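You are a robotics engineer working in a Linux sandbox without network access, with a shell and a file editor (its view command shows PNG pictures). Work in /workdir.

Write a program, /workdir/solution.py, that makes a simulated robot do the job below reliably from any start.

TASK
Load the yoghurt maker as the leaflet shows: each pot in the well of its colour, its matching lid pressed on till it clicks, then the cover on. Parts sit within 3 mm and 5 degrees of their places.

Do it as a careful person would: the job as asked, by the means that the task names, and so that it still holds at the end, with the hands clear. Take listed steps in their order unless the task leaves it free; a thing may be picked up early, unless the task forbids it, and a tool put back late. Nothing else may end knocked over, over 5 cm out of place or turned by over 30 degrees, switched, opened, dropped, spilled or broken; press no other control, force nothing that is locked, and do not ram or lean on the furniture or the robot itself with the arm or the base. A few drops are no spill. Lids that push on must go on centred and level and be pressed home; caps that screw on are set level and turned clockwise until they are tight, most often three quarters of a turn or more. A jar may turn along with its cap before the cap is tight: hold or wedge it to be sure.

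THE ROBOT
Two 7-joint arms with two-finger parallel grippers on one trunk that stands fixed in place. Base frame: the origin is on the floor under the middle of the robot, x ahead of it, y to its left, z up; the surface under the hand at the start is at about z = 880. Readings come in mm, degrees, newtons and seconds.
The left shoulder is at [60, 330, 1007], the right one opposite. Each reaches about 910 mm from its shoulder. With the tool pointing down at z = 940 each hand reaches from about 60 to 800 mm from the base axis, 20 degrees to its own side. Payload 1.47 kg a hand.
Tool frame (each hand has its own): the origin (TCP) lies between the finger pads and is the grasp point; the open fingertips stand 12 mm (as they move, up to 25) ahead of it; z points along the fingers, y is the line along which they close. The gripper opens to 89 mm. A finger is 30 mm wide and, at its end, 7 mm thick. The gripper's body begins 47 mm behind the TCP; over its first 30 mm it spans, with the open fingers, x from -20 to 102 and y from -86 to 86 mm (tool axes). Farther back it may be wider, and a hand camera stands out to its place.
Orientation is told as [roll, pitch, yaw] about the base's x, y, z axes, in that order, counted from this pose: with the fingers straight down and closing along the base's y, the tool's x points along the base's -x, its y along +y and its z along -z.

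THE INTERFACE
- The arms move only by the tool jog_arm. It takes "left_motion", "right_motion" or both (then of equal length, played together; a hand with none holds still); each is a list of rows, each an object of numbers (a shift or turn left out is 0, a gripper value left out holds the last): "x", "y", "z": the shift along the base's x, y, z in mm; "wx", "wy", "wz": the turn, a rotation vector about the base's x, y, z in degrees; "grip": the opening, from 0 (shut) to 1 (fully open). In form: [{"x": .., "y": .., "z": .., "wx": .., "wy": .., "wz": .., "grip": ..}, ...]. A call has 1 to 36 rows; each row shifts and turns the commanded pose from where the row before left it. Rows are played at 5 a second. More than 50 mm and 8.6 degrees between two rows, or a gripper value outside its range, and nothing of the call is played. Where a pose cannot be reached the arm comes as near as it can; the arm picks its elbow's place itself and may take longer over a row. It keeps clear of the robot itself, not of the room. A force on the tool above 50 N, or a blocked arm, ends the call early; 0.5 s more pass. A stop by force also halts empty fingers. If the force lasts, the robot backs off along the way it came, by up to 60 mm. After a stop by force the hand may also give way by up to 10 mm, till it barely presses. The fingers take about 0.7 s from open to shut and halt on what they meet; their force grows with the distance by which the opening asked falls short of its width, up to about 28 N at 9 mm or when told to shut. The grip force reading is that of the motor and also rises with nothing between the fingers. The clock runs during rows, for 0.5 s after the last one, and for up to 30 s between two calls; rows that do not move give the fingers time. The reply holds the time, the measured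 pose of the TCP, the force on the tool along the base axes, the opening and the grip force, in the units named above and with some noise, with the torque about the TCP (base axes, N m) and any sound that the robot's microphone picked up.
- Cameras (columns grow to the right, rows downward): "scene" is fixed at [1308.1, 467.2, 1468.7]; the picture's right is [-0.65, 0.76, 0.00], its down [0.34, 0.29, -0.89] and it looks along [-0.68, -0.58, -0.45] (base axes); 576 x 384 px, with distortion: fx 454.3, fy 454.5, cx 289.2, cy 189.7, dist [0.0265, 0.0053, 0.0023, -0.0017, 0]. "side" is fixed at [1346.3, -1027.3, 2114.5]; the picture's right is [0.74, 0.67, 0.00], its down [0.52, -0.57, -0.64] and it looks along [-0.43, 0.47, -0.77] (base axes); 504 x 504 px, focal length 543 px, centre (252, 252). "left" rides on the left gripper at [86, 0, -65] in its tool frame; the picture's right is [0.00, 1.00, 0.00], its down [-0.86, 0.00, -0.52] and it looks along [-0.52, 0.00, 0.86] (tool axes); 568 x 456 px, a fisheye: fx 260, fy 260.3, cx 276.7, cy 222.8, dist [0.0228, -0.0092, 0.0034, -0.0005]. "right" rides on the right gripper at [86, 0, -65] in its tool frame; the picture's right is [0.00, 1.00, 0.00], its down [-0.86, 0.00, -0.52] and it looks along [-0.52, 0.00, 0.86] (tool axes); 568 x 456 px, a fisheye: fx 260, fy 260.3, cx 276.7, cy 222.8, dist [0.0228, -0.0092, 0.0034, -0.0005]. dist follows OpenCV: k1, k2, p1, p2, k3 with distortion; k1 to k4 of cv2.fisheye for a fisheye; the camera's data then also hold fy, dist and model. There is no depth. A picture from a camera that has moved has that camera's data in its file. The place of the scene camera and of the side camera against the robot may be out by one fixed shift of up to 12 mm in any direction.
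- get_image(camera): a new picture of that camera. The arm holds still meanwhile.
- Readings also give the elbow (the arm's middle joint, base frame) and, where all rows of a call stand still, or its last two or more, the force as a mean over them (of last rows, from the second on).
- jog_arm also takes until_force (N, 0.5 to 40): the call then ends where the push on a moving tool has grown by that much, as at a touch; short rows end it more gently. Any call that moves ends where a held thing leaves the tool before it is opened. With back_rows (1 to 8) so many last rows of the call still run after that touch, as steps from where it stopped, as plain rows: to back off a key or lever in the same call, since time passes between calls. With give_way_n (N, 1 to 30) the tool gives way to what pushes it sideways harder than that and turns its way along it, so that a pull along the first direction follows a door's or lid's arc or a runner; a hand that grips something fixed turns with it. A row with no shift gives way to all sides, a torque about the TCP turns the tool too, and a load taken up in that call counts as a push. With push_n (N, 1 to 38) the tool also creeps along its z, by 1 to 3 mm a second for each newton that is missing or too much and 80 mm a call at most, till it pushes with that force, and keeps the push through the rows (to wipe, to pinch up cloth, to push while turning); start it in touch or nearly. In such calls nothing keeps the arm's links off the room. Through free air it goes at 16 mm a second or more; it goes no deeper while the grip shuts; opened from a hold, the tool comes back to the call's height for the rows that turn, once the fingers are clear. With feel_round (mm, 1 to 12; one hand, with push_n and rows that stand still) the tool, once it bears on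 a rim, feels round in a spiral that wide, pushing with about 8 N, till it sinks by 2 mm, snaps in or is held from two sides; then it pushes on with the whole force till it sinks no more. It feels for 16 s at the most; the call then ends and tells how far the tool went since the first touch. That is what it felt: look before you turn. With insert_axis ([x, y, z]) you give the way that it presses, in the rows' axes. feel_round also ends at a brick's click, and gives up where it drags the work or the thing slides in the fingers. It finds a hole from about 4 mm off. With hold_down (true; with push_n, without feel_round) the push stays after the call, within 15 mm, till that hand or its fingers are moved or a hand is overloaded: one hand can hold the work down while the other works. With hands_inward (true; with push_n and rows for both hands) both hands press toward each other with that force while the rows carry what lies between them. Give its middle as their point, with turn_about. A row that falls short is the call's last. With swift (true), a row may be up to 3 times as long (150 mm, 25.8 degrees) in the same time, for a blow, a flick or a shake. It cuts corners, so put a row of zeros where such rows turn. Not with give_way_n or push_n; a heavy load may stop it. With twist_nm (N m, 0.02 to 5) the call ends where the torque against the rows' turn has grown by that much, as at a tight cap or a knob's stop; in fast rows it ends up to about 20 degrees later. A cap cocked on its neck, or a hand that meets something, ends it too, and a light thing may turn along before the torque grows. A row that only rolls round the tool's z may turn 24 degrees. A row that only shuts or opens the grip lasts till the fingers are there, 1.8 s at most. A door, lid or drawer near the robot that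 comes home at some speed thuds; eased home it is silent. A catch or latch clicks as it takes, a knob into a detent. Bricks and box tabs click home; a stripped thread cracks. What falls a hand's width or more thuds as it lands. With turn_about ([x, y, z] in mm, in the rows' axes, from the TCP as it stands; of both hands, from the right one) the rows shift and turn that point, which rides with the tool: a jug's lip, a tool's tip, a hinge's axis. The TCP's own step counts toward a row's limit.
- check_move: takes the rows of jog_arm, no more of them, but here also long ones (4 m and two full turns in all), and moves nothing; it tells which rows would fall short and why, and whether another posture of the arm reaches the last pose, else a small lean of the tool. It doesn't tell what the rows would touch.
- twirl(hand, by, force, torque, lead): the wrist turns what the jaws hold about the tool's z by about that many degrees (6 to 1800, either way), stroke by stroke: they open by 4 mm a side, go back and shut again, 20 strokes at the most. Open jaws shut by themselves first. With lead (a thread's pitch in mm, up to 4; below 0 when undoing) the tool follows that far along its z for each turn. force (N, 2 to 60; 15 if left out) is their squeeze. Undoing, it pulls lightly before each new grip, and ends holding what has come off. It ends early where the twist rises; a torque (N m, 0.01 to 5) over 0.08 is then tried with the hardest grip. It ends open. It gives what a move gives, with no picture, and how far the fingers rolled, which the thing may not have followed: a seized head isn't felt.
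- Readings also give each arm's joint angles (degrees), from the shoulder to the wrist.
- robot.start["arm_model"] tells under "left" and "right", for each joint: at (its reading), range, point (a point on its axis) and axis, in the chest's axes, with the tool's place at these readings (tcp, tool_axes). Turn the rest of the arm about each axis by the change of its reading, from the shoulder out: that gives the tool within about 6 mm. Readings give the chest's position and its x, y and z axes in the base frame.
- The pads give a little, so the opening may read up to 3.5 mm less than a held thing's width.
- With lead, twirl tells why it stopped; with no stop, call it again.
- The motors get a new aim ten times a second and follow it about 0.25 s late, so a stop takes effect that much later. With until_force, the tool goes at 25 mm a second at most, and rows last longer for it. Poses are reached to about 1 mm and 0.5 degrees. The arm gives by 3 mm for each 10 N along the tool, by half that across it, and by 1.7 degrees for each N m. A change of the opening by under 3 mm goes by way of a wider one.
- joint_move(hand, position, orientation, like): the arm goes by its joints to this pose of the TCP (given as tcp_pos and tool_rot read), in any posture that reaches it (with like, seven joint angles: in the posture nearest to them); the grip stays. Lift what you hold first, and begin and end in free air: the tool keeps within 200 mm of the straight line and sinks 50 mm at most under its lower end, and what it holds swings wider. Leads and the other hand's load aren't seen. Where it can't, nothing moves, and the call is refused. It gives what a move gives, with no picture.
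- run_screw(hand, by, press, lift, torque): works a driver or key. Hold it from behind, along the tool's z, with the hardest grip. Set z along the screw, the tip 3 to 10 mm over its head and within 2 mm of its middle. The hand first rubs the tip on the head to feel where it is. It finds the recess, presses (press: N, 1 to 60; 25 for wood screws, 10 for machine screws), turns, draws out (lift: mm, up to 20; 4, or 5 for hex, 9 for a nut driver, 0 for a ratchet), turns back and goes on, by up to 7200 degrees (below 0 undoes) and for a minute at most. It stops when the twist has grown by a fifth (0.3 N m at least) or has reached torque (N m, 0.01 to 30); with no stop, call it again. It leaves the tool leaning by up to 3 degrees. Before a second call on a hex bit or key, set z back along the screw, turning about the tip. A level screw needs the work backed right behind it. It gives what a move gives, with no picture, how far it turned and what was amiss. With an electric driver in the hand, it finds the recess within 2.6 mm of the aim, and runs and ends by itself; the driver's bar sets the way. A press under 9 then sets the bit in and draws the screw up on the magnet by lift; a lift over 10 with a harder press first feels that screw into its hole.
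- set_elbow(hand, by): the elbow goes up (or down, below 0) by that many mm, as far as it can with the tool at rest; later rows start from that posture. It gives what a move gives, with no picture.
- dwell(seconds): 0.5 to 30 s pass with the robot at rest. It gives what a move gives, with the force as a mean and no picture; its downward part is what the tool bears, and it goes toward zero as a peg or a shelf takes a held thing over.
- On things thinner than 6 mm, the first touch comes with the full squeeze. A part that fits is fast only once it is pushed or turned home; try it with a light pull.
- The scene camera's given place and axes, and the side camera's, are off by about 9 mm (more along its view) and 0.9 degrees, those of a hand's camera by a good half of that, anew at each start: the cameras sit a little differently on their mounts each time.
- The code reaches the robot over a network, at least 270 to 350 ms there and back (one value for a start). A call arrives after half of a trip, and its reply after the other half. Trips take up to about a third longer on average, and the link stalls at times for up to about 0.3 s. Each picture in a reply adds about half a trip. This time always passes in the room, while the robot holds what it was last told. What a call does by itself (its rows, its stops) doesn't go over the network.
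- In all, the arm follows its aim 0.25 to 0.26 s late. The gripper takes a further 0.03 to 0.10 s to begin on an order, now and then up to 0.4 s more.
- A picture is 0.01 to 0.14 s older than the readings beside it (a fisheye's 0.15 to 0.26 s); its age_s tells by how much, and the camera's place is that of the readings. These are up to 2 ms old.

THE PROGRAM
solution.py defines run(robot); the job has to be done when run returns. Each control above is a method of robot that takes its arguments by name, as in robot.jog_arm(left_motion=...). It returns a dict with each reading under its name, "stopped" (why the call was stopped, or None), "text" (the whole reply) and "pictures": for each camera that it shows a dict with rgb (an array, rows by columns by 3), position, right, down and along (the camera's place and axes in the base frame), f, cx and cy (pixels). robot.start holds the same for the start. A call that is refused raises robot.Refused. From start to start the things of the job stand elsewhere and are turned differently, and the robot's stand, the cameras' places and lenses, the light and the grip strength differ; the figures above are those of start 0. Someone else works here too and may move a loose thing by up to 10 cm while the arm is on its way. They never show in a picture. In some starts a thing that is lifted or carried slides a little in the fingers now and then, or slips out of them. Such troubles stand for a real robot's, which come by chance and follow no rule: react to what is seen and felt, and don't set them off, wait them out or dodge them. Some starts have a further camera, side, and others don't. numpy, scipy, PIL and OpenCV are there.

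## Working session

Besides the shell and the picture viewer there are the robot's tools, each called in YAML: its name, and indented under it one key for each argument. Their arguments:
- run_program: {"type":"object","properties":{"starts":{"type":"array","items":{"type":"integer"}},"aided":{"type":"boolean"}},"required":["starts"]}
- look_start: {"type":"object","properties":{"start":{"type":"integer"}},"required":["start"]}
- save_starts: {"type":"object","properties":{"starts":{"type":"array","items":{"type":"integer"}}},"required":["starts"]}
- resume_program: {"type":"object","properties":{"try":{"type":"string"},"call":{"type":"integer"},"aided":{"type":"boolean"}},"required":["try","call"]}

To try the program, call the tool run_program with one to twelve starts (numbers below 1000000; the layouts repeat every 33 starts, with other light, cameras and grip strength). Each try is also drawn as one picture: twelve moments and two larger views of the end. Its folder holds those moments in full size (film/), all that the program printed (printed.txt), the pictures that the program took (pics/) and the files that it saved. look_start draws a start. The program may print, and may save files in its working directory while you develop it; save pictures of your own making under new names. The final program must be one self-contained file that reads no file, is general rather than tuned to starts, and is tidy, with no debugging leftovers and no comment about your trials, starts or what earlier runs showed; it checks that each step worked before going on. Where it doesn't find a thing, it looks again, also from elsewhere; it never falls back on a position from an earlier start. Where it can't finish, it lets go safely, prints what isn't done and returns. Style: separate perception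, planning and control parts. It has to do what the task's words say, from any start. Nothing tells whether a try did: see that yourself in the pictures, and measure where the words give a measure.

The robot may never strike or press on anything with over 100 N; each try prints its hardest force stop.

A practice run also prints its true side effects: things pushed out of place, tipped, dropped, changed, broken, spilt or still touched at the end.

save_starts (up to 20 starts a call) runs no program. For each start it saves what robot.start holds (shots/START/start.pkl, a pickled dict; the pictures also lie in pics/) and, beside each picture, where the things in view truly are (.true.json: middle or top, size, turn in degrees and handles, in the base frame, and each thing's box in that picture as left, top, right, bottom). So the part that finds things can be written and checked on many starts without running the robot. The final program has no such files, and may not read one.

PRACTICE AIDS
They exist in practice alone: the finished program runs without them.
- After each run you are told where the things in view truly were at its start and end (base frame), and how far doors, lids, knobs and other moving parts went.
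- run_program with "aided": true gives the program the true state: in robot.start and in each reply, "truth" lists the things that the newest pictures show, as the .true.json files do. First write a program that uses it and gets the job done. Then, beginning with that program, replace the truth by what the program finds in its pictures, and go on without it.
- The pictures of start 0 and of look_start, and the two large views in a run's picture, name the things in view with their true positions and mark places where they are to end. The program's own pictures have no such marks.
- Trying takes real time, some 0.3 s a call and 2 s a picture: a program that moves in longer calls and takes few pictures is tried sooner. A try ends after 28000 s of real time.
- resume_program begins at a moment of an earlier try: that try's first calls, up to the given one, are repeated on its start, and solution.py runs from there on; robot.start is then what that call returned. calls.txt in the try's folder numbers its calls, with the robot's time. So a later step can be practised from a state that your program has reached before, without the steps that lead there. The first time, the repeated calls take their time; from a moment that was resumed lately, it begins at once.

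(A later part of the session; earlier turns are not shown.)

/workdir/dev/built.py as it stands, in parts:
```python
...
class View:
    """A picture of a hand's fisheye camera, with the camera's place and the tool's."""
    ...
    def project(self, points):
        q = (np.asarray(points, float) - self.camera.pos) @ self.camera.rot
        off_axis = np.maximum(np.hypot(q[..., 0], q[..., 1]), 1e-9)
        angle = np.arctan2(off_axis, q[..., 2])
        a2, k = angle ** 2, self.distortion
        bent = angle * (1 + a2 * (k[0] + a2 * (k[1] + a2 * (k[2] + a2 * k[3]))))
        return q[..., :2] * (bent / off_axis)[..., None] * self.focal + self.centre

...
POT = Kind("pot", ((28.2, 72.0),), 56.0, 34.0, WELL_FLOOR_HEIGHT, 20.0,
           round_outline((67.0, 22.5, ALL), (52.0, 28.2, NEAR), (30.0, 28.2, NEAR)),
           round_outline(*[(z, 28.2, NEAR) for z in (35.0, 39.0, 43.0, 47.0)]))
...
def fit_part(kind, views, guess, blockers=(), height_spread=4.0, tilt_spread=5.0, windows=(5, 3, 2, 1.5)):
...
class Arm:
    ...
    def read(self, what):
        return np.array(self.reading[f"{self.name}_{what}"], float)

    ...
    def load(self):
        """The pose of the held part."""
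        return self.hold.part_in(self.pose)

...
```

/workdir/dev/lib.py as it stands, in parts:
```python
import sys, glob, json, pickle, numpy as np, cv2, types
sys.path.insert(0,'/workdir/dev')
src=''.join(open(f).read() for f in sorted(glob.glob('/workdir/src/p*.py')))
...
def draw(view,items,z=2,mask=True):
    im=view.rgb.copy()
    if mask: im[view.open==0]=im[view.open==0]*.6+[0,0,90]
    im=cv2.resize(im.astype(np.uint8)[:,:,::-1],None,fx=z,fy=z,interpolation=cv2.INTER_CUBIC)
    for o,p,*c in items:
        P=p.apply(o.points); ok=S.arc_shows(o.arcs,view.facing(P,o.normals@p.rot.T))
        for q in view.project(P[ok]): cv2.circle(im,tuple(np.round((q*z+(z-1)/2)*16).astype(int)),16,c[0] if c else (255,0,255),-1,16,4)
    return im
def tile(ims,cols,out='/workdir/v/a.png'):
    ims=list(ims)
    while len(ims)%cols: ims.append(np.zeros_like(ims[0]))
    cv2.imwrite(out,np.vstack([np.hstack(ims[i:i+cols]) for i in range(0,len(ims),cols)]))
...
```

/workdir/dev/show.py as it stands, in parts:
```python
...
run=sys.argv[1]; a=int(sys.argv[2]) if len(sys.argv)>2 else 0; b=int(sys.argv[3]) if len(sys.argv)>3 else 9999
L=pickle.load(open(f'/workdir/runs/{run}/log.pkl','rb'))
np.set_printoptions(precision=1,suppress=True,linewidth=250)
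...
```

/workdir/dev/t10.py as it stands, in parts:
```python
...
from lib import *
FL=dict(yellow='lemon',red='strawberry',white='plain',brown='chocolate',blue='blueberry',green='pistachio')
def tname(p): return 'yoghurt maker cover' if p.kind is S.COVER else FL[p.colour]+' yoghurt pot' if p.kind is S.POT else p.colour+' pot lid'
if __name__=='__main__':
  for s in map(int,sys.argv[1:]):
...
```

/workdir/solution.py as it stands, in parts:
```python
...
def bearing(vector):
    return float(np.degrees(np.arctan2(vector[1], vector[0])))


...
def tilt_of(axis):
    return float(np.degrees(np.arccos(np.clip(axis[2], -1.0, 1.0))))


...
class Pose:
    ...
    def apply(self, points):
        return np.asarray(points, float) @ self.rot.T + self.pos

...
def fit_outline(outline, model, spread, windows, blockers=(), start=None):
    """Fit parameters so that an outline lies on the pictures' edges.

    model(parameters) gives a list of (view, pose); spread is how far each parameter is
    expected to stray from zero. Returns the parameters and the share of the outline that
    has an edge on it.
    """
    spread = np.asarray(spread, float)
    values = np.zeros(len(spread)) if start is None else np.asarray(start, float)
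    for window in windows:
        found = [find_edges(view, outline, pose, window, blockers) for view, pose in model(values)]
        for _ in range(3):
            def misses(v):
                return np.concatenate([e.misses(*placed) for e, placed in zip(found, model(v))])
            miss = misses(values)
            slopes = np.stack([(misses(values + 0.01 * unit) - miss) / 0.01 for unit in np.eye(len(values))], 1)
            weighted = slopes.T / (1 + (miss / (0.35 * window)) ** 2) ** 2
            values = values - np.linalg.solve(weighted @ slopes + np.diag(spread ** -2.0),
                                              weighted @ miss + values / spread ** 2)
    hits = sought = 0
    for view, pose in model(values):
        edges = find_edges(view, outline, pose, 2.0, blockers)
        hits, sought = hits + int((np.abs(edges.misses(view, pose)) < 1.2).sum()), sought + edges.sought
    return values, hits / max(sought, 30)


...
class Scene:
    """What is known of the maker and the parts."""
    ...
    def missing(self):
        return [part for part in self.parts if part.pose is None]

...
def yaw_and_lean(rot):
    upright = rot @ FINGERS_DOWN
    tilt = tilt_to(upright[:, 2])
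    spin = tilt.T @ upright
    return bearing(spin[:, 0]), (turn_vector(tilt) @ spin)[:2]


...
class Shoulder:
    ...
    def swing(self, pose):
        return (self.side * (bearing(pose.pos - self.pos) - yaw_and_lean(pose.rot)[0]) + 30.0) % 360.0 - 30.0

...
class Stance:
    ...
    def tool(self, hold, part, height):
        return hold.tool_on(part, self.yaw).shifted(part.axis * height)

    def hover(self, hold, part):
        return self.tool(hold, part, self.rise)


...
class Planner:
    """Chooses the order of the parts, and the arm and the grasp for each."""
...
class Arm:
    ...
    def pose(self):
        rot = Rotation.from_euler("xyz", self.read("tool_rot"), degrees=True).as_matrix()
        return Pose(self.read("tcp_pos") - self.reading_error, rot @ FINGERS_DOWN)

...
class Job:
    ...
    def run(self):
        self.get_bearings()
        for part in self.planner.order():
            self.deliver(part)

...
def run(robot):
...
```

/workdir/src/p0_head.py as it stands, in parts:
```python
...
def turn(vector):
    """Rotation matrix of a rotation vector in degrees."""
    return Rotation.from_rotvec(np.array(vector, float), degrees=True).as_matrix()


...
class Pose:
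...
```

View /workdir/runs/008_start0/film.png

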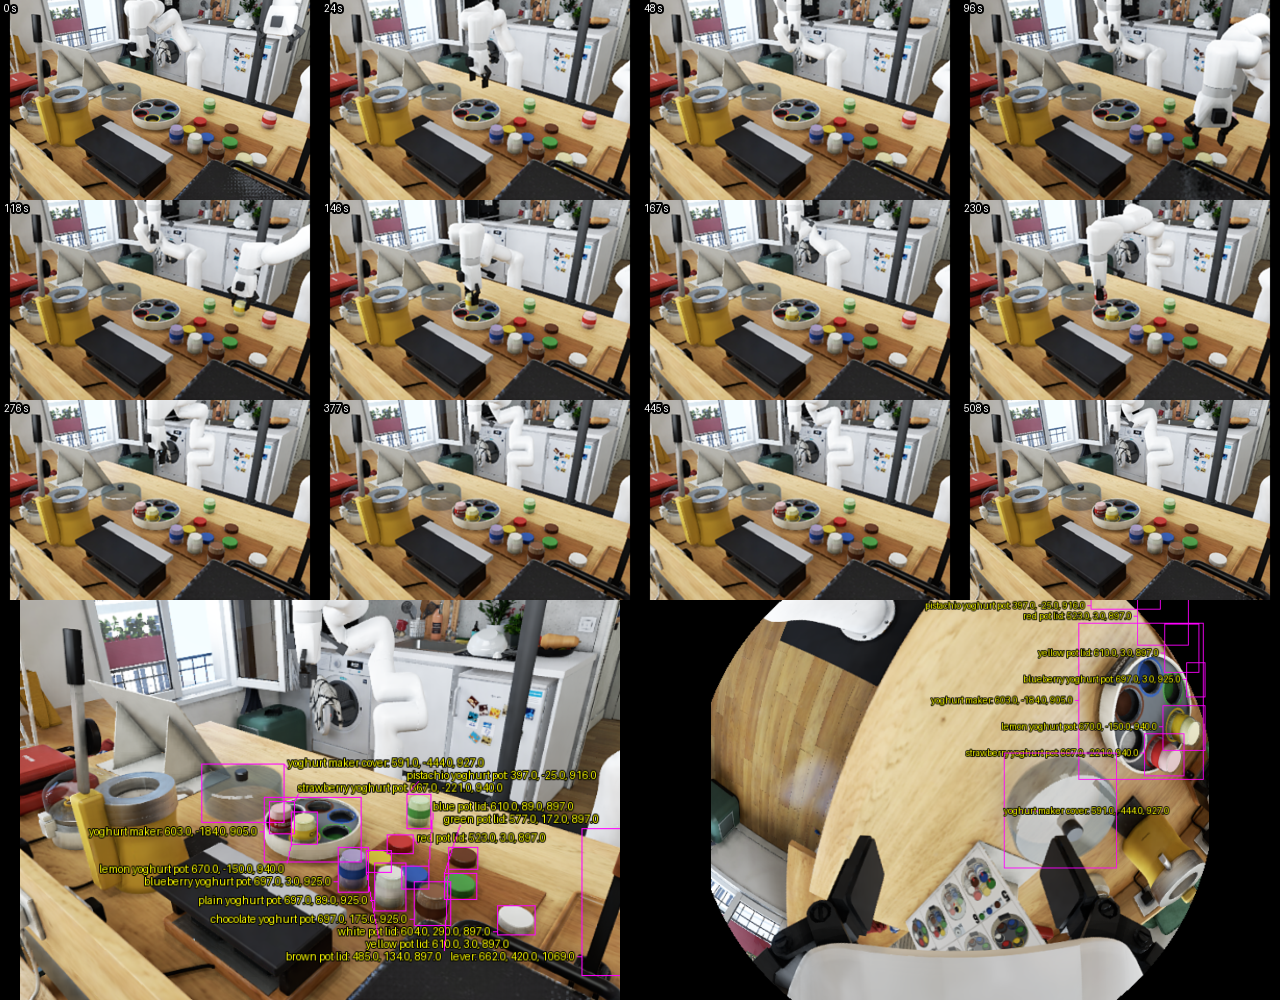

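```bash
cd /workdir && python3 dev/show.py 008_start0 1 115 j | grep -v pic | sed -E 's/ d \[[^]]*\]//; s/ e \[[^]]*\]//; s/ F \[[^]]*\] g [0-9.]*//' | cut -c1-140; python3 - <<'E'
import sys; sys.path.insert(0,'dev')
from lib import *
d,T=load(0)
for h in ('left','right'):
    for k,v in d['arm_model'][h].items(): print(h,k,v)
E
```

```text
1 2 l 9 p [ 340.3  420.1 1171. ] [-0.1, 0.0, 57.8] J [46, -44, -34, 110, -24, 107, -109] [ -41.  476. 1250.]
2 5 r 9 p [ 340.1 -421.2 1169.8] [0.1, -0.2, -57.8] J [54, -48, -36, 110, -28, 110, -104] [ -25. -504. 1233.]
4 8 r 8 p [ 523.  -249.8 1138.6] [0.2, 0.1, -20.0] J [106, -13, -86, 88, -12, 93, -140] [ 128. -374. 1293.]
6 11 r 6 p [ 536.   -55.3 1138.9] [0.1, 0.1, -0.1] J [168, -32, -110, 63, -31, 103, -133] [ 236. -319. 1244.]
8 14 r 6 p [ 376.1  -85.4 1139.2] [-0.1, -0.1, 8.0] J [108, -27, -52, 102, -21, 95, -130] [ 132. -420. 1283.]
10 24 r 8 p [ 580.4 -187.2 1060.1] [0.2, 0.0, -14.4] J [139, -29, -105, 85, -28, 87, -132] [ 210. -390. 1257.]
12 28 r 14 p [ 576.9 -244.1 1089.3] [0.3, 19.9, -94.3] J [120, -14, -110, 93, 6, 78, -78] [ 148. -385. 1284.]
14 31 r 7 p [ 585.5 -130.  1089.1] [0.0, -20.0, -94.6] J [176, -50, -97, 52, -68, 124, -41] [ 295. -297. 1190.]
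16 35 r 15 p [ 581.3 -186.6 1060.3] [0.0, -0.1, 175.5] J [138, -47, -86, 83, -48, 98, 50] [ 255. -437. 1209.]
18 48 r 17 p [ 341.7 -422.3 1171.6] [-0.1, 0.0, -57.9] J [103, -77, -29, 103, -49, 141, -68] [ 149. -592. 1120.]
20 51 l 8 p [ 523.7  248.  1138.8] [-0.1, -0.1, 19.9] J [69, 0, -60, 88, 0, 91, -150] [ 113.  316. 1300.]
22 54 l 6 p [ 534.9   54.2 1138.7] [0.1, 0.3, -0.2] J [64, 25, -52, 64, 20, 100, -162] [ 166.  210. 1258.]
24 56 l 6 p [ 373.7   82.1 1139.6] [0.1, 0.0, -8.0] J [90, -19, -41, 102, -13, 92, -138] [  95.  390. 1299.]
26 59 l 6 p [ 474.5  -62.3 1100.6] [0.3, 0.1, -13.1] J [75, 27, -47, 66, 19, 94, -160] [ 140.  180. 1248.]
28 62 l 10 p [ 475.2  -60.5 1102.3] [0.1, -0.2, 56.7] J [81, 31, -59, 66, 26, 96, -95] [ 131.  166. 1244.]
30 96 l 12 p [ 688.6  271.  1028. ] [-0.5, -3.6, 40.6] J [38, 41, -56, 65, 31, 86, -149] [ 258.  233. 1206.]
32 100 l 10 p [689.4 272.5 989.2] [0.1, -4.1, 40.6] J [40, 41, -55, 71, 31, 80, -150] [ 252.  222. 1205.] 5.0
33 102 l 10 p [689.4 270.9 946.8] [0.1, -4.1, 40.6] J [42, 43, -55, 77, 33, 74, -151] [ 255.  212. 1202.] 5.0
34 104 l 1 p [689.6 270.9 947.4] [0.0, -4.1, 40.6] J [42, 43, -55, 77, 33, 74, -151] [ 252.  212. 1202.]
35 107 l 7 p [ 689.4  271.7 1029.4] [0.0, -3.6, 40.7] J [38, 42, -56, 63, 31, 87, -149] [ 258.  235. 1206.]
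36 111 l 16 p [ 327.    99.5 1030. ] [-0.1, -4.0, -0.3] J [86, -34, -34, 132, -22, 76, -119] [  82.  459. 1272.]
38 116 l 19 p [325.7  98.1 942.9] [-0.1, -4.0, -0.3] J [86, -31, -39, 144, -25, 61, -118] [  84.  446. 1276.] 5.0
39 118 l 8 p [327.6  99.2 938.6] [0.3, -4.3, -0.3] J [86, -30, -40, 144, -26, 60, -118] [  84.  445. 1280.] 4.0 TOUCH
40 119 l 1 p [327.8  99.1 938.9] [0.2, -4.4, -0.3] J [86, -30, -40, 144, -26, 60, -118] [  84.  445. 1280.]
41 122 l 8 p [ 326.6   98.7 1029.5] [0.2, -4.4, -0.3] J [85, -34, -33, 132, -22, 76, -119] [  77.  457. 1272.]
43 127 l 10 p [ 338.3  420.9 1171.4] [-0.2, -0.2, 57.6] J [56, -50, -36, 110, -29, 111, -103] [ -23.  509. 1230.]
44 131 r 15 p [ 330.8  100.  1028.7] [-0.4, -0.2, 18.1] J [176, -65, -70, 94, -62, 106, -100] [ 320. -303. 1148.]
46 135 r 12 p [328.4  99.1 977.6] [-0.3, -0.2, 18.1] J [173, -68, -74, 102, -65, 101, -98] [ 331. -314. 1129.] 5.0
47 138 r 10 p [330.1  97.8 936.2] [0.1, 0.0, 18.0] J [171, -71, -77, 106, -68, 97, -97] [ 338. -322. 1111.] 5.0
48 139 r 1 p [329.9  97.5 936.6] [0.1, 0.0, 18.0] J [171, -71, -76, 106, -68, 97, -97] [ 338. -322. 1111.]
49 142 r 8 p [ 328.4   99.9 1026.6] [0.1, 0.0, 18.0] J [175, -65, -70, 95, -62, 105, -99] [ 320. -303. 1148.]
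50 146 r 17 p [ 669.6 -149.6 1029.1] [-0.3, -0.1, -23.6] J [165, -65, -84, 52, -73, 110, -115] [ 327. -346. 1138.]
52 150 r 9 p [ 670.2 -149.2  989.9] [0.4, 0.2, -23.5] J [160, -69, -82, 60, -75, 107, -112] [ 335. -374. 1119.] 5.0
53 151 r 3 p [ 669.2 -150.7  982.9] [0.1, -0.2, -23.5] J [159, -70, -82, 63, -76, 106, -111] [ 333. -379. 1113.] 5.0
54 154 r 13 p [ 670.5 -150.5  960.7] [0.1, -0.2, -23.6] J [157, -72, -83, 66, -76, 104, -111] [ 334. -388. 1107.] 7.0 TOUCH
55 155 r 1 p [ 669.8 -151.3  961.1] [0.1, -0.2, -23.5] J [157, -72, -82, 66, -76, 104, -110] [ 333. -391. 1106.]
56 157 r 6 p [ 669.7 -151.1 1027.6] [0.1, -0.2, -23.5] J [164, -65, -82, 53, -74, 110, -115] [ 326. -353. 1134.]
58 162 r 14 p [ 488.1   71.8 1027.8] [0.5, 0.0, 3.1] J [175, -52, -94, 75, -52, 96, -112] [ 295. -296. 1189.] right hand out of reach, appro
59 163 r 7 p [ 487.5   73.3 1027.6] [0.5, 0.0, 3.1] J [175, -52, -94, 75, -52, 96, -112] [ 295. -297. 1186.] right hand out of reach, approa
60 167 r 15 p [ 339.5 -421.5 1170.4] [-0.1, 0.0, -58.1] J [82, -65, -36, 106, -41, 126, -84] [  51. -579. 1172.]
62 170 l 8 p [ 520.6  246.7 1143.5] [-0.2, -0.1, 19.7] J [106, -15, -83, 88, -15, 94, -138] [ 129.  384. 1290.]
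64 172 l 6 p [ 534.5   53.  1138.6] [0.0, -0.2, -0.3] J [167, -33, -107, 63, -33, 103, -132] [ 239.  318. 1244.]
66 175 l 6 p [ 372.1   82.9 1140.6] [0.0, -0.2, -8.3] J [109, -28, -52, 102, -22, 96, -130] [ 136.  420. 1282.]
68 178 l 10 p [ 339.3  420.9 1172.5] [-0.1, -0.1, 57.4] J [67, -55, -37, 108, -34, 116, -96] [   3.  541. 1209.]
70 181 r 8 p [ 521.9 -248.8 1139.7] [0.0, 0.1, -20.0] J [125, -51, -65, 84, -50, 113, -113] [ 221. -479. 1208.]
72 184 r 6 p [ 535.8  -54.6 1139.5] [-0.2, -0.2, 0.1] J [166, -48, -83, 61, -54, 114, -123] [ 280. -332. 1209.]
74 187 r 6 p [ 374.6  -86.3 1140.3] [0.0, -0.3, 8.0] J [137, -52, -54, 99, -44, 111, -110] [ 245. -443. 1212.]
76 213 r 10 p [ 349.5  236.2 1027.8] [0.4, 0.6, 23.2] J [64, 36, -2, 56, 2, 88, -141] [ 156. -138. 1214.]
78 217 r 12 p [348.3 239.7 976.6] [0.0, 0.0, 23.1] J [66, 35, -4, 66, 2, 78, -141] [ 149. -142. 1218.] 5.0
79 219 r 10 p [349.6 239.7 935.5] [0.0, 0.0, 23.1] J [65, 36, -3, 72, 2, 72, -141] [ 152. -139. 1213.] 5.0
80 221 r 1 p [349.7 239.6 935.6] [0.0, 0.0, 23.1] J [65, 36, -3, 72, 2, 72, -141] [ 152. -139. 1213.]
81 224 r 8 p [ 348.4  240.6 1028.5] [0.0, 0.0, 23.1] J [64, 37, -2, 55, 1, 88, -140] [ 158. -136. 1208.]
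82 230 r 24 p [ 665.2 -220.7 1028.4] [-0.3, 0.2, -47.5] J [27, 32, -26, 66, 14, 85, -129] [ 244. -261. 1232.]
84 233 r 9 p [ 666.8 -221.9  989.5] [-0.2, 0.1, -47.5] J [29, 32, -28, 73, 15, 79, -130] [ 243. -260. 1230.] 5.0
85 234 r 3 p [ 666.9 -223.4  981. ] [0.2, -0.3, -48.0] J [30, 32, -28, 75, 14, 76, -130] [ 242. -256. 1231.] 5.0
86 237 r 13 p [ 667.5 -222.3  959.9] [0.2, 0.2, -48.0] J [29, 32, -27, 78, 15, 74, -130] [ 240. -256. 1231.] 7.0 TOUCH
87 238 r 1 p [ 667.  -222.7  959.8] [0.3, 0.1, -48.0] J [29, 32, -27, 78, 15, 74, -130] [ 240. -254. 1230.]
88 241 r 6 p [ 667.1 -223.  1028. ] [0.3, 0.2, -48.0] J [27, 32, -26, 66, 14, 85, -129] [ 244. -264. 1231.]
90 247 r 12 p [ 341.7 -421.8 1167.5] [-0.2, -0.4, -58.0] J [26, -37, -26, 112, -16, 102, -120] [ -53. -413. 1269.]
91 251 l 14 p [ 694.    92.6 1035.7] [1.3, 11.4, 126.6] J [171, -47, -125, 55, -31, 82, -20] [ 300.  323. 1187.]
93 256 l 15 p [ 692.1   93.3 1034.5] [-0.4, 7.1, 104.8] J [175, -63, -93, 39, -66, 103, -37] [ 326.  298. 1136.] left hand out of reach, app
94 257 l 11 p [ 690.6   93.4 1033.8] [-0.7, 6.4, 101.6] J [176, -63, -94, 38, -66, 103, -41] [ 327.  297. 1137.] left hand out of reach, app
95 261 l 14 p [ 339.9  420.3 1167.9] [-0.3, 0.1, 58.0] J [95, -73, -32, 105, -46, 135, -73] [ 110.  592. 1134.]
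97 264 l 8 p [ 522.9  245.8 1141.2] [0.0, -0.1, 19.9] J [134, -63, -56, 82, -63, 124, -107] [ 264.  477. 1167.]
99 267 l 6 p [ 534.5   57.5 1138.6] [-0.3, 0.1, 0.0] J [167, -57, -70, 61, -66, 121, -119] [ 300.  334. 1183.]
101 269 l 6 p [ 374.6   84.1 1138.4] [-0.1, -0.1, -8.0] J [148, -64, -50, 98, -53, 121, -102] [ 293.  426. 1169.]
103 273 l 10 p [ 340.6  421.6 1169.9] [-0.2, 0.2, 58.2] J [100, -75, -30, 104, -48, 138, -70] [ 134.  597. 1126.]
105 276 r 8 p [ 521.2 -248.9 1139.7] [-0.3, -0.4, -19.8] J [41, 0, -31, 89, -1, 91, -150] [ 112. -320. 1301.]
107 278 r 6 p [ 537.6  -54.9 1138.1] [-0.2, 0.0, 0.0] J [44, 20, -20, 64, 7, 97, -154] [ 176. -243. 1269.]
109 281 r 6 p [ 375.   -84.8 1138.2] [-0.1, -0.3, 8.1] J [58, -15, -17, 103, -4, 90, -146] [  58. -361. 1302.]
111 311 r 10 p [ 337.5 -421.4 1170. ] [-0.2, -0.1, -57.9] J [30, -39, -27, 111, -17, 104, -118] [ -57. -426. 1264.]
112 315 l 14 p [ 696.5   92.7 1029.9] [1.6, 11.6, 127.5] J [165, -63, -90, 53, -64, 94, -11] [ 323.  344. 1138.]
114 322 l 14 p [ 689.6   95.5 1028.5] [-2.2, 4.1, 90.4] J [175, -63, -93, 40, -68, 104, -51] [ 325.  299. 1136.] left hand out of reach, app
115 323 l 9 p [ 687.6   95.4 1028.3] [-2.8, 2.8, 83.8] J [175, -63, -93, 41, -68, 104, -57] [ 327.  298. 1140.] left hand out of reach, appr
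left at [71.04, -29.48, -27.12, 96.22, -13.8, 109.94, -137.78]
left range [[-175.0, 175.0], [-116.0, 118.0], [-175.0, 175.0], [-3.0, 181.0], [-175.0, 175.0], [-95.0, 178.0], [-175.0, 175.0]]
left point [[60.0, 330.0, 0.0], [60.0, 330.0, 0.0], [13.1, 466.4, 255.1], [49.0, 435.7, 278.1], [280.8, 250.3, 465.7], [280.8, 250.3, 465.7], [337.1, 199.2, 368.7]]
left axis [[0.0, 0.0, -1.0], [0.9457, 0.3249, 0.0], [0.1599, -0.4655, -0.8705], [0.7129, 0.6645, -0.2243], [-0.6961, 0.6317, -0.3412], [0.672, 0.7406, -0.0001], [0.0, 0.0001, 1.0]]
left slides [False, False, False, False, False, False, False]
left tcp [337.1, 199.2, 218.9]
left tool_axes [[-1.0, 0.0, 0.0], [0.0, 1.0, -0.0001], [0.0, -0.0001, -1.0]]
right at [108.22, -36.75, -79.95, 90.51, -36.31, 95.52, -153.32]
right range [[-175.0, 175.0], [-116.0, 118.0], [-175.0, 175.0], [-3.0, 181.0], [-175.0, 175.0], [-95.0, 178.0], [-175.0, 175.0]]
right point [[60.0, -330.0, 0.0], [60.0, -330.0, 0.0], [114.8, -496.5, 234.8], [161.6, -473.4, 240.3], [481.5, -364.4, 335.8], [481.5, -364.4, 335.8], [549.6, -330.4, 238.8]]
right axis [[0.0, 0.0, 1.0], [-0.9498, -0.3127, 0.0], [0.1871, -0.5683, 0.8013], [-0.4125, 0.6948, 0.5891], [0.8899, 0.4458, 0.0973], [-0.4479, 0.8941, -0.0003], [0.0012, 0.0003, -1.0]]
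right slides [False, False, False, False, False, False, False]
right tcp [549.8, -330.3, 89.0]
right tool_axes [[-1.0, 0.0013, -0.0012], [0.0013, 1.0, 0.0003], [0.0012, 0.0003, -1.0]]
```

```bash
cd /workdir && cat > dev/replay.py <<'E'
"""Replay a recorded run through the recorded program (or the current one with CUR=1), printing estimates against the truth."""
import sys,os,pickle,glob,importlib.util; sys.path.insert(0,'/workdir/dev')
import numpy as np, cv2
np.set_printoptions(precision=1,suppress=True,linewidth=220)
FL=dict(yellow='lemon',red='strawberry',white='plain',brown='chocolate',blue='blueberry',green='pistachio')
def tname(p): return 'yoghurt maker cover' if p.kind.name=='cover' else FL[p.colour]+' yoghurt pot' if p.kind.name=='pot' else p.colour+' pot lid'
class End(BaseException): pass
class Fake:
    class Refused(Exception): pass
    def __init__(s,run,stop=10**9):
        s.dir=f'/workdir/runs/{run}'; s.L=pickle.load(open(s.dir+'/log.pkl','rb')); s.n=0; s.stop=stop; s.truth={}
        s.start=s.full(0)
    def full(s,n):
        r=dict(s.L[n][2])
        if r.get('pictures'): r['pictures']={c:dict(p,rgb=cv2.imread(f'{s.dir}/pics/{n:03d}_{c}.png')[:,:,::-1].copy()) for c,p in r['pictures'].items()}
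        for t in r.get('truth',[]): s.truth[t['name']]=dict(t,n=n)
        return r
    def __getattr__(s,name):
        def call(**k):
            s.n+=1
            if s.n>=len(s.L) or s.n>s.stop: raise End()
            if s.L[s.n][0]!=name: print('DIVERGED at',s.n,name,s.L[s.n][0]); raise End()
            return s.full(s.n)
        return call
def module(run):
    if os.environ.get('CUR'):
        from lib import S; return S
    sp=importlib.util.spec_from_file_location('sol',f'/workdir/runs/{run}/solution.py'); m=importlib.util.module_from_spec(sp); sys.modules['sol']=m; sp.loader.exec_module(m); return m
def replay(run,stop=10**9):
    S=module(run); F=Fake(run,stop); job=S.Job(F); keep=[]
    def terr(part,pose):
        t=F.truth.get(tname(part))
        if not t: return ''
        return f"err {pose.apply([0,0,part.kind.height/2])-t['centre']} tilt {S.tilt_of(pose.axis):.1f}/{t['tilt']}"+('' if t['n']==F.n else ' (old)')
    bf=S.best_fit; last={}
    def best_fit(kind,views,guesses,*a,**k):
        r=bf(kind,views,guesses,*a,**k); last.update(pose=r[0],q=r[1],kind=kind,view=views[0],n=F.n,guess=guesses[0],args=(a,k)); keep.append(dict(last)); return r
    S.best_fit=best_fit
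    sg=S.Scene.sight
    def sight(self,part,views,expected,**k):
        r=sg(self,part,views,expected,**k); print(F.n,'sight',part,'OK' if r else 'NONE',f"q {last['q']:.2f} d",last['pose'].pos-expected.pos,terr(part,last['pose'])); return r
    S.Scene.sight=sight
    ih=S.sight_in_hand
    def inhand(kind,view,expected,*a,**k):
        r=ih(kind,view,expected,*a,**k); print(F.n,' hand',cur[0],'OK' if r else 'NONE',f"q {last['q']:.2f} d",last['pose'].pos-expected.pos,terr(cur[0],last['pose'])); return r
    S.sight_in_hand=inhand
    fm=S.fit_maker; tm=S.Scene.track_maker
    def track(self,*a,**k):
        def fit(views,g,*aa,**kk):
            r=fm(views,g,*aa,**kk); print(F.n,' maker q %.2f'%r[1],r[0].pos-g.pos,r[0].pos,round(S.bearing(r[0].rot[:,0]),2)); return r
        S.fit_maker=fit
        try: return tm(self,*a,**k)
        finally: S.fit_maker=fm
    S.Scene.track_maker=track
    ch=S.Planner.choose; cur=[None]
    def choose(self,part,*a):
        m=ch(self,part,*a); cur[0]=part; print(F.n,'plan',part,m.hand,f'cost {m.cost:.1f} pitch {S.yaw_and_lean(m.hold.tool.rot)[1][1]:.0f} swing {self.shoulders[m.hand].swing(m.stance.hover(m.hold,part.pose)):.0f}','spot' if m.spot else ''); return m
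    S.Planner.choose=choose
    fp=S.Scene.find_parts
    def find(self,views):
        fp(self,views); print(F.n,'found',*[f'\n     {p}: '+(terr(p,p.pose) if p.pose else 'MISSING') for p in self.parts if not p.placed] if os.environ.get('V') else [str(p) for p in self.missing()],'mounts',*[a.mount for a in job.arms.values()])
    S.Scene.find_parts=find
    try: job.run()
    except End: pass
    except (S.GiveUp,S.Trouble) as e: print('STOP',e)
    return S,F,job,keep
if __name__=='__main__':
    replay(sys.argv[1],*map(int,sys.argv[2:]))
E
time V=1 python3 dev/replay.py 008_start0 114 2>&1 | grep -v '^     .*lid' | head -70
```

```text
[ WARN:0@1.802] global loadsave.cpp:275 findDecoder imread_('/workdir/runs/008_start0/pics/003_right.png'): can't open/read file: check file path/integrity
Traceback (most recent call last):
  File "/workdir/dev/replay.py", line 68, in <module>
    replay(sys.argv[1],*map(int,sys.argv[2:]))
    ~~~~~~^^^^^^^^^^^^^^^^^^^^^^^^^^^^^^^^^^^^
  File "/workdir/dev/replay.py", line 63, in replay
    try: job.run()
         ~~~~~~~^^
  File "/workdir/runs/008_start0/solution.py", line 1118, in run
    self.get_bearings()
    ~~~~~~~~~~~~~~~~~^^
  File "/workdir/runs/008_start0/solution.py", line 1167, in get_bearings
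    right_views = self.tour("right", *tour)
  File "/workdir/runs/008_start0/solution.py", line 1145, in tour
    views = [arm.look()]
             ~~~~~~~~^^
  File "/workdir/runs/008_start0/solution.py", line 1024, in look
    view = View(self.robot.get_image(camera=self.name)["pictures"][self.name], self.gap, self.mount)
                ~~~~~~~~~~~~~~~~~~~~^^^^^^^^^^^^^^^^^^
  File "/workdir/dev/replay.py", line 23, in call
    return s.full(s.n)
           ~~~~~~^^^^^
  File "/workdir/dev/replay.py", line 15, in full
    if r.get('pictures'): r['pictures']={c:dict(p,rgb=cv2.imread(f'{s.dir}/pics/{n:03d}_{c}.png')[:,:,::-1].copy()) for c,p in r['pictures'].items()}
                                                      ~~~~~~~~~~~~~~~~~~~~~~~~~~~~~~~~~~~~~~~~~~~^^^^^^^^^^
TypeError: 'NoneType' object is not subscriptable
real	0m2.778s
user	0m1.664s
sys	0m0.240s
```

```bash
cd /workdir && ls runs/008_start0/pics | grep png | tr '\n' ' '; python3 dev/show.py 008_start0 | grep pic | cut -d' ' -f1 | tr '\n' ' '; ls runs/008_start0; head -8 runs/008_start0/calls.txt
```

```text
000_left.png 000_right.png 000_scene.png 000_side.png 004_right.png 006_right.png 009_right.png 011_right.png 014_right.png 016_right.png 019_right.png 021_right.png 024_left.png 026_left.png 029_left.png 031_left.png 034_left.png 036_left.png 039_left.png 047_left.png 053_left.png 057_right.png 065_right.png 072_right.png 077_left.png 079_left.png 081_left.png 083_left.png 086_right.png 088_right.png 090_right.png 092_right.png 095_right.png 102_right.png 108_right.png 112_left.png 117_left.png 119_left.png 121_left.png 123_left.png 125_right.png 128_right.png 130_right.png 132_right.png 136_left.png 140_left.png 143_left.png 145_left.png 147_left.png 149_right.png 151_right.png 153_right.png 155_right.png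 159_left.png 163_left.png 165_left.png 168_left.png 170_left.png 172_right.png 174_right.png 176_right.png 178_right.png 182_left.png 186_left.png 188_left.png 190_left.png 193_left.png 195_right.png 197_right.png 199_right.png 201_right.png 3 5 7 9 11 13 15 17 19 21 23 25 27 29 31 37 42 45 51 57 61 63 65 67 69 71 73 75 77 83 89 92 96 98 100 102 104 106 108 110 113 117 119 121 123 125 127 129 131 134 138 140 142 144 146 148 150 152 155 159 161 163 165 167 169 171 173 calls.txt
film
film.png
log.pkl
pics
printed.txt
solution.py
1 2.5 s jog_arm
2 5.2 s jog_arm
3 5.5 s get_image
4 8.4 s jog_arm
5 8.7 s get_image
6 11.1 s jog_arm
7 11.5 s get_image
8 13.7 s jog_arm
```

```bash
cd /workdir && python3 - <<'E'
p='dev/replay.py'; s=open(p).read()
s=s.replace("        s.start=s.full(0)\n","        fs=[f for f in sorted(glob.glob(s.dir+'/pics/*.png'),key=lambda f:int(os.path.basename(f).split('_')[0])) if '/000_' not in f]\n        s.files=dict(zip([n for n,l in enumerate(s.L) if l[0]=='get_image'],fs)); s.start=s.full(0)\n")
s=s.replace("cv2.imread(f'{s.dir}/pics/{n:03d}_{c}.png')","cv2.imread(s.files[n] if n else f'{s.dir}/pics/000_{c}.png')")
open(p,'w').write(s)
E
time V=1 python3 dev/replay.py 008_start0 114 2>&1 | grep -v '^     .*lid' | head -70
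```

```text
29 found 
     yellow pot: err [-0.2 -0.5  1.2] tilt 0.8/0 
     red pot: err [0.1 1.2 0.9] tilt 0.4/0 
     white pot: err [-0.9 -0.   0.6] tilt 1.3/0 
     brown pot: err [-1.   0.2  1. ] tilt 1.2/0 
     blue pot: err [-0.3  0.5  0.7] tilt 0.8/0 
     green pot: err [0.6 0.6 0.6] tilt 0.7/0 
     cover: err [ 1.1 -1.6 -0.5] tilt 0.3/0 mounts [-1.   4.1 -0.3  0.4  0.1  0.2] [-4.7  2.8 -4.6  0.3  0.  -0.2]
29 plan yellow pot left cost 2.3 pitch -4 swing 46 spot
31 sight yellow pot OK q 0.86 d [ 0.2  2.2 -0.3] err [0.2 1.2 0.9] tilt 0.4/0
37  hand yellow pot OK q 1.00 d [ 1.1  1.2 -0.4] err [1.8 1.9 0.3] tilt 0.5/0
42 sight yellow pot OK q 0.84 d [-0.3  0.8 -0.4] err [1.  1.8 0.6] tilt 0.6/0
42 plan yellow pot right cost 0.4 pitch 0 swing 40 
45 sight yellow pot OK q 0.90 d [-0.6 -0.7  0. ] err [-0.   1.1  0.6] tilt 0.2/0
51  hand yellow pot OK q 1.00 d [-0.2  0.5 -0.2] err [0.1 0.8 1.7] tilt 0.4/0
51  maker q 0.91 [0.  0.4 0. ] [ 606. -183.  881.] 27.85
57 sight yellow pot OK q 0.87 d [ 0.7 -0.8 -0.1] err [0.4 0.1 0.9] tilt 0.5/0
57 plan red pot right cost 0.7 pitch 0 swing 40 
red pot: the right arm did not get where it was sent; looking again
75  maker q 0.82 [-0.3 -0.4  0.2] [ 605.7 -183.5  881.2] 27.81
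75 found 
     red pot: err [-0.1  1.2  0.8] tilt 0.6/0 
     white pot: err [-1.8 -0.2  1.1] tilt 1.6/0 
     brown pot: err [-2.1 -0.1  1.7] tilt 0.9/0 
     blue pot: err [-0.9  0.5  1.3] tilt 0.7/0 
     green pot: err [0.2 0.9 0.4] tilt 0.2/0 
     cover: err [ 0.8 -1.  -0.2] tilt 0.7/0 mounts [-1.   4.1 -0.3  0.4  0.1  0.2] [-4.7  2.8 -4.6  0.3  0.  -0.2]
75 plan red pot right cost 0.7 pitch 0 swing 40 
77 sight red pot OK q 0.90 d [ 0.3  0.4 -0.2] err [-0.1  1.7  0.6] tilt 0.3/0
83  hand red pot OK q 0.97 d [-0.1  0.7  0.7] err [-0.2  0.7  1. ] tilt 0.4/0
83  maker q 0.97 [0.5 0.2 0.1] [ 606.2 -183.2  881.1] 27.78
89 sight red pot OK q 0.92 d [-0.2  0.8  0. ] err [0.2 0.1 1.1] tilt 0.5/0
89 plan white pot left cost 3.4 pitch 12 swing 148 spot
92 sight white pot OK q 0.90 d [ 4.1 -3.7 -0. ] err [ 0.1 -1.5  1. ] tilt 4.7/0
92 plan white pot left cost 2.5 pitch -8 swing 61 spot
white pot: the left arm did not get where it was sent; looking again
110  maker q 0.85 [-0.3 -0.1 -0.1] [ 605.9 -183.4  880.9] 27.83
110 found 
     white pot: err [-1.2  0.3  1. ] tilt 1.6/0 
     brown pot: err [-1.4  0.4  1.1] tilt 1.2/0 
     blue pot: err [-0.9  0.7  1.2] tilt 1.1/0 
     green pot: err [0.6 0.9 0.7] tilt 0.2/0 
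     cover: err [ 0.8 -1.1 -0.2] tilt 0.5/0 mounts [-1.   4.1 -0.3  0.4  0.1  0.2] [-4.7  2.8 -4.6  0.3  0.  -0.2]
110 plan white pot left cost 3.4 pitch 12 swing 148 spot
113 sight white pot OK q 0.87 d [ 3.6 -4.8  0.1] err [-0.1 -2.   1. ] tilt 5.2/0
113 plan white pot left cost 2.6 pitch -8 swing 64 spot
real	1m52.881s
user	1m48.463s
sys	0m3.534s
```

```bash
cd /workdir && cat > dev/t11.py <<'E'
import sys; sys.path.insert(0,'dev')
from lib import *
import replay as R
F=R.Fake('008_start0'); ML=np.array([-1,4.1,-.3,.4,.1,.2]); MR=np.array([-4.7,2.8,-4.6,.3,0,-.2])
ims=[]
for n,h,m,c in ((92,'left',ML,(697,89,889.9)),(51,'right',MR,None)):
    r=F.full(n); v=S.View(r['pictures'][h],F.L[n-1][2][h+'_finger_gap'],m)
    if c is None: c=np.array(F.truth['lemon yoghurt pot']['centre'])-[0,0,35]
    p,q=S.fit_part(S.POT,[v],S.Pose(np.array(c,float)),height_spread=.7,tilt_spread=3); print(p.pos,S.tilt_of(p.axis),q)
    u=(v.project(p.apply([0,0,40]))*4).astype(int)
    for it in ([],[(S.POT.outline,p)]):
        ims.append(np.pad(draw(v,it,4,False),((400,400),(400,400),(0,0)))[u[1]+400-330:u[1]+400+330,u[0]+400-330:u[0]+400+330])
tile(ims,2)
E
python3 dev/t11.py
```

```text
[698.9  85.  889.9] 4.6577615986632495 0.8983050847457628
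[ 669.  -148.4  973.6] 0.425832538285113 1.0
```

View /workdir/v/a.png

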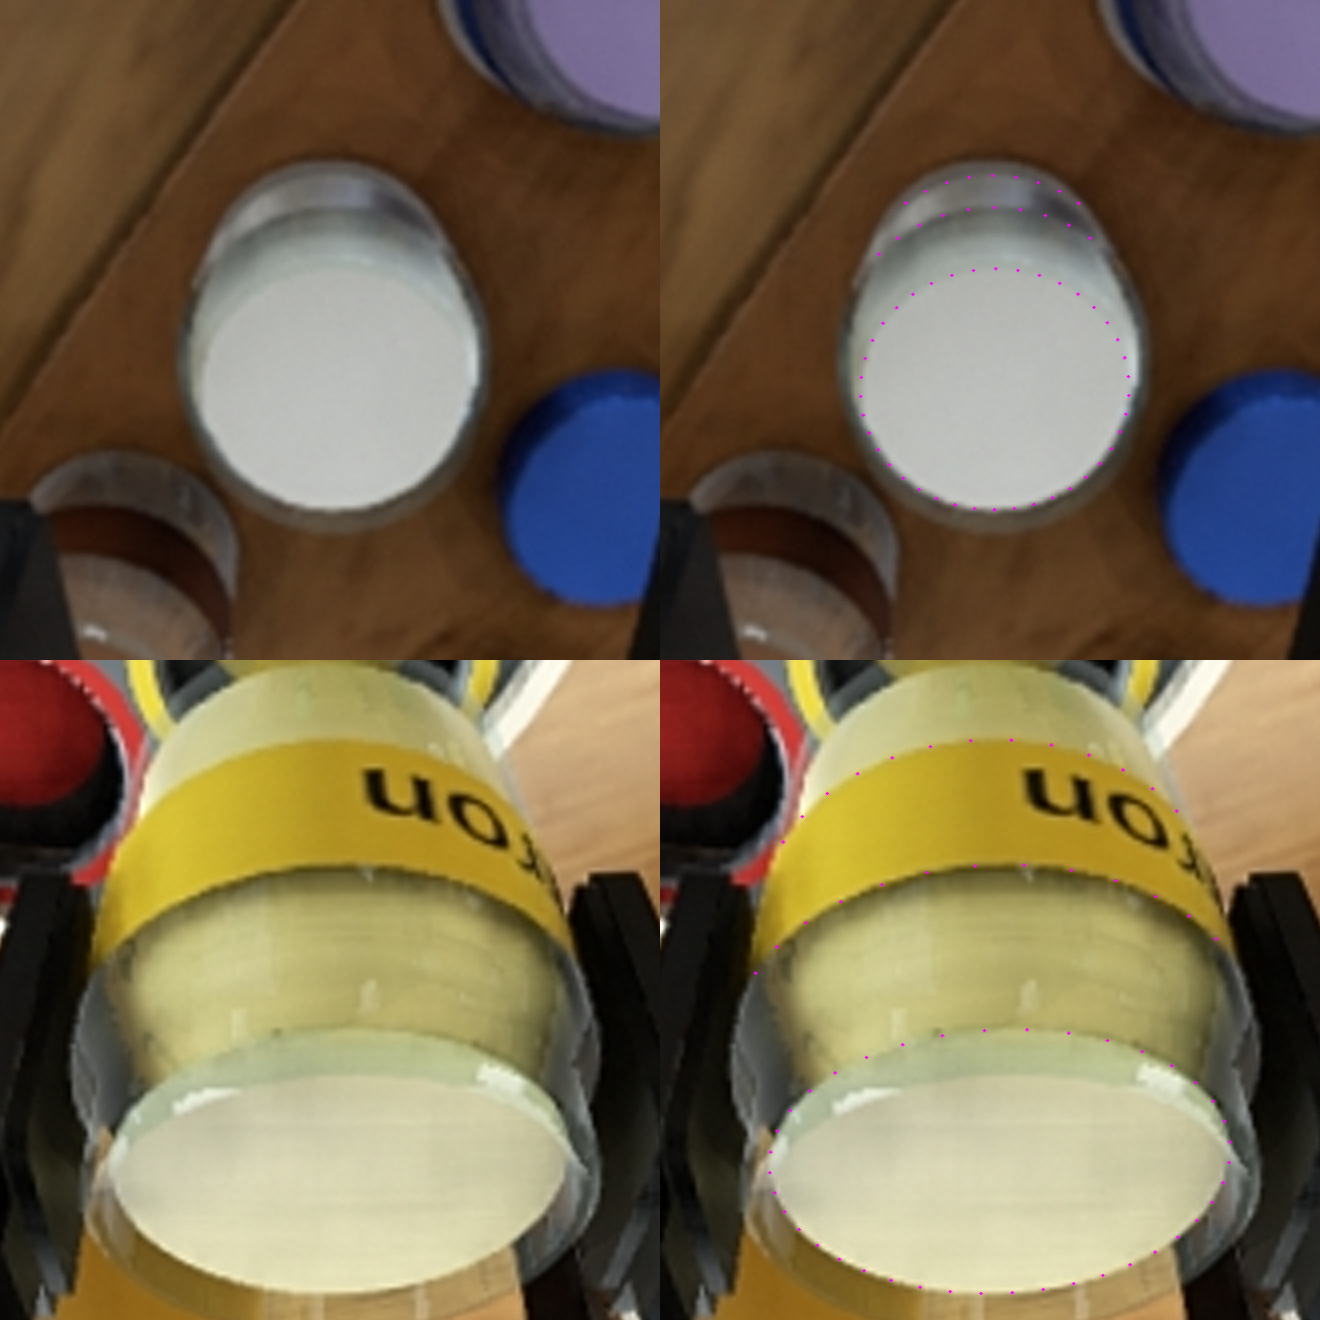

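```bash
cd /workdir && cat > dev/ik.py <<'E'
import sys; sys.path.insert(0,'/workdir/dev')
from lib import *
class Chain:
    def __init__(s,m,chest):
        s.q0=np.radians(m['at']); s.P=np.array(m['point'])+chest; s.A=np.array(m['axis']); s.A/=np.linalg.norm(s.A,axis=1,keepdims=True)
        s.tcp=np.array(m['tcp'])+chest; s.R=np.array(m['tool_axes']).T; s.lim=np.radians(m['range'])
    def fk(s,q):
        R=np.eye(3); t=np.zeros(3); P=[];A=[]
        Rs=Rot.from_rotvec(s.A*(q-s.q0)[:,None]).as_matrix()
        for p,a,r in zip(s.P,s.A,Rs):
            P.append(R@p+t); A.append(R@a); t=t+R@(p-r@p); R=R@r
        return R@s.tcp+t,R@s.R,np.array(P),np.array(A)
    def jac(s,q):
        p,R,P,A=s.fk(q); return p,R,np.r_[np.cross(A,p-P).T/1000,A.T],P
    def step(s,q,pos,rot,W=np.ones(7),n=3,lam=1e-4):
        for _ in range(n):
            p,R,J,_=s.jac(q); e=np.r_[(pos-p)/1000,Rot.from_matrix(rot@R.T).as_rotvec()]
            JW=J*W; q=np.clip(q+W*(J.T@np.linalg.solve(JW@J.T+lam*np.eye(6),e)),s.lim[:,0],s.lim[:,1])
        return q
    def rows(s,q,rows,**k):
        p,R,_,_=s.fk(q)
        for r in rows:
            for _ in range(2):
                p=p+np.array([r.get(a,0) for a in 'xyz'])/2; R=S.turn([r.get('w'+a,0)/2 for a in 'xyz'])@R; q=s.step(q,p,R,**k)
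        return q
    def elbow_up(s,q):
        p0,R0,_,_=s.fk(q)
        for _ in range(200):
            p,R,J,P=s.jac(q); n=np.linalg.svd(J)[2][-1]*0.02
            z=[s.fk(q+k*n)[2][3][2] for k in (-1,0,1)]; k=np.argmax(z)-1
            if k==0: break
            q=s.step(q+k*n,p0,R0)
        return q
if __name__=='__main__':
    L=pickle.load(open(f'/workdir/runs/{sys.argv[1]}/log.pkl','rb')); st=L[0][2]
    C={h:Chain(st['arm_model'][h],np.array(st['chest position'])) for h in ('left','right')}; last=st
    for n,(name,k,r) in enumerate(L[:int(sys.argv[2])]):
        if name=='jog_arm':
            h='left' if 'left_motion' in k else 'right'; q=np.radians(last[h+'_joint angles'])
            q2=np.degrees(C[h].rows(q,k[h+'_motion']))
            if np.abs(q2-np.degrees(q)).max()>15: print(n,h[0],np.round(r[h+'_joint angles']),(q2-r[h+'_joint angles']).round())
        if 'clock' in r and 'left_tcp_pos' in r: last=r
E
python3 dev/ik.py 008_start0 116
```

```text
1 l [  46.  -44.  -34.  110.  -24.  107. -109.] [ 0. -0. -0.  0. -0. -0.  0.]
2 r [  54.  -48.  -36.  110.  -28.  110. -104.] [ 0.  0. -0. -0.  0.  0.  0.]
4 r [ 106.  -13.  -86.   88.  -12.   93. -140.] [-2.  2.  1.  0.  2. -1. -1.]
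6 r [ 168.  -32. -110.   63.  -31.  103. -133.] [-0.  0. -0.  0.  0. -0. -0.]
8 r [ 108.  -27.  -52.  102.  -21.   95. -130.] [ 0. -0. -0. -0.  0. -0.  0.]
10 r [ 139.  -29. -105.   85.  -28.   87. -132.] [ 1.  1. -2.  0.  1. -1. -1.]
12 r [ 120.  -14. -110.   93.    6.   78.  -78.] [ 0.  1. -1.  0.  1.  0. -1.]
14 r [176. -50. -97.  52. -68. 124. -41.] [ -1.  11. -24.   3.  19. -10.  -5.]
16 r [138. -47. -86.  83. -48.  98.  50.] [-0.  0.  0.  0.  0. -0.  0.]
18 r [103. -77. -29. 103. -49. 141. -68.] [ 0. -1.  0.  0. -0.  0.  1.]
20 l [  69.    0.  -60.   88.    0.   91. -150.] [ 3.  0. -3. -0. -0.  1. -0.]
22 l [  64.   25.  -52.   64.   20.  100. -162.] [-1. -1.  2.  0. -1. -1.  0.]
24 l [  90.  -19.  -41.  102.  -13.   92. -138.] [-0.  0. -0. -0.  0.  0. -0.]
26 l [  75.   27.  -47.   66.   19.   94. -160.] [ 2.  0. -3.  1.  1. -0. -1.]
28 l [ 81.  31. -59.  66.  26.  96. -95.] [-0.  0.  0. -0.  0.  0.  0.]
30 l [  38.   41.  -56.   65.   31.   86. -149.] [-1. -0.  1. -1. -1.  0.  0.]
36 l [  86.  -34.  -34.  132.  -22.   76. -119.] [ 2. -0. -2. -0. -1.  1.  0.]
41 l [  85.  -34.  -33.  132.  -22.   76. -119.] [ 1. -0. -1. -0. -1.  0.  0.]
43 l [  56.  -50.  -36.  110.  -29.  111. -103.] [-1.  1. -0. -0.  0. -0. -0.]
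44 r [ 176.  -65.  -70.   94.  -62.  106. -100.] [-1. -0.  0.  0.  0. -0.  0.]
50 r [ 165.  -65.  -84.   52.  -73.  110. -115.] [-1. -1.  2.  1. -2.  0.  1.]
58 r [ 175.  -52.  -94.   75.  -52.   96. -112.] [-0. -3.  3. -3. -4.  3.  2.]
60 r [ 82. -65. -36. 106. -41. 126. -84.] [-1.  0. -0.  0.  0. -1. -1.]
62 l [ 106.  -15.  -83.   88.  -15.   94. -138.] [-1.  0.  0.  0.  0. -0. -0.]
64 l [ 167.  -33. -107.   63.  -33.  103. -132.] [ 1.  1. -2. -1.  2.  0. -1.]
66 l [ 109.  -28.  -52.  102.  -22.   96. -130.] [ 3. -1. -1. -0. -1.  0.  1.]
68 l [ 67. -55. -37. 108. -34. 116. -96.] [-1.  0.  0.  1.  0. -0.  0.]
70 r [ 125.  -51.  -65.   84.  -50.  113. -113.] [ 1. -0.  0. -0. -1.  1.  0.]
72 r [ 166.  -48.  -83.   61.  -54.  114. -123.] [-0. -0.  0. -0.  0.  0.  0.]
74 r [ 137.  -52.  -54.   99.  -44.  111. -110.] [-0.  1. -1. -0.  1. -1. -1.]
76 r [  64.   36.   -2.   56.    2.   88. -141.] [111. -90. -92.  14. -56.  11.  29.]
81 r [  64.   37.   -2.   55.    1.   88. -140.] [ 1. -0. -1.  0.  1. -0. -1.]
82 r [  27.   32.  -26.   66.   14.   85. -129.] [-0.  0.  0.  0. -0. -0.  1.]
90 r [  26.  -37.  -26.  112.  -16.  102. -120.] [-1.  0.  0. -0.  1.  0. -1.]
91 l [ 171.  -47. -125.   55.  -31.   82.  -20.] [ 1.  1. -3.  0.  2. -1. -1.]
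93 l [175. -63. -93.  39. -66. 103. -37.] [ -4.   7.  -9.  12.   3.  -6. -61.]
94 l [176. -63. -94.  38. -66. 103. -41.] [ -4.   1.   2.  12.  -7.  -2. -56.]
95 l [ 95. -73. -32. 105. -46. 135. -73.] [-0.  1. -0. -1.  0.  0. -1.]
97 l [ 134.  -63.  -56.   82.  -63.  124. -107.] [-0. -1.  0.  1. -0. -0.  0.]
99 l [ 167.  -57.  -70.   61.  -66.  121. -119.] [ 2.  0. -1. -2. -1.  1. -1.]
101 l [ 148.  -64.  -50.   98.  -53.  121. -102.] [-1.  1. -0.  0.  1. -1. -1.]
103 l [100. -75. -30. 104. -48. 138. -70.] [ 0. -0.  0.  1. -0.  0. -0.]
105 r [  41.   -0.  -31.   89.   -1.   91. -150.] [ 1.  1. -1. -0.  0. -0. -0.]
107 r [  44.   20.  -20.   64.    7.   97. -154.] [ 2. -1. -3.  1.  0. -0. -0.]
109 r [  58.  -15.  -17.  103.   -4.   90. -146.] [-4.  1.  3. -1.  1.  0. -1.]
111 r [  30.  -39.  -27.  111.  -17.  104. -118.] [ 1. -0. -1.  0. -1. -0.  1.]
112 l [165. -63. -90.  53. -64.  94. -11.] [-0. -0.  1.  0. -1.  0.  0.]
114 l [175. -63. -93.  40. -68. 104. -51.] [ -4.   1.   2.  11.  -5.  -3. -43.]
115 l [175. -63. -93.  41. -68. 104. -57.] [ -5.   1.   2.  10.  -5.  -3. -36.]
```

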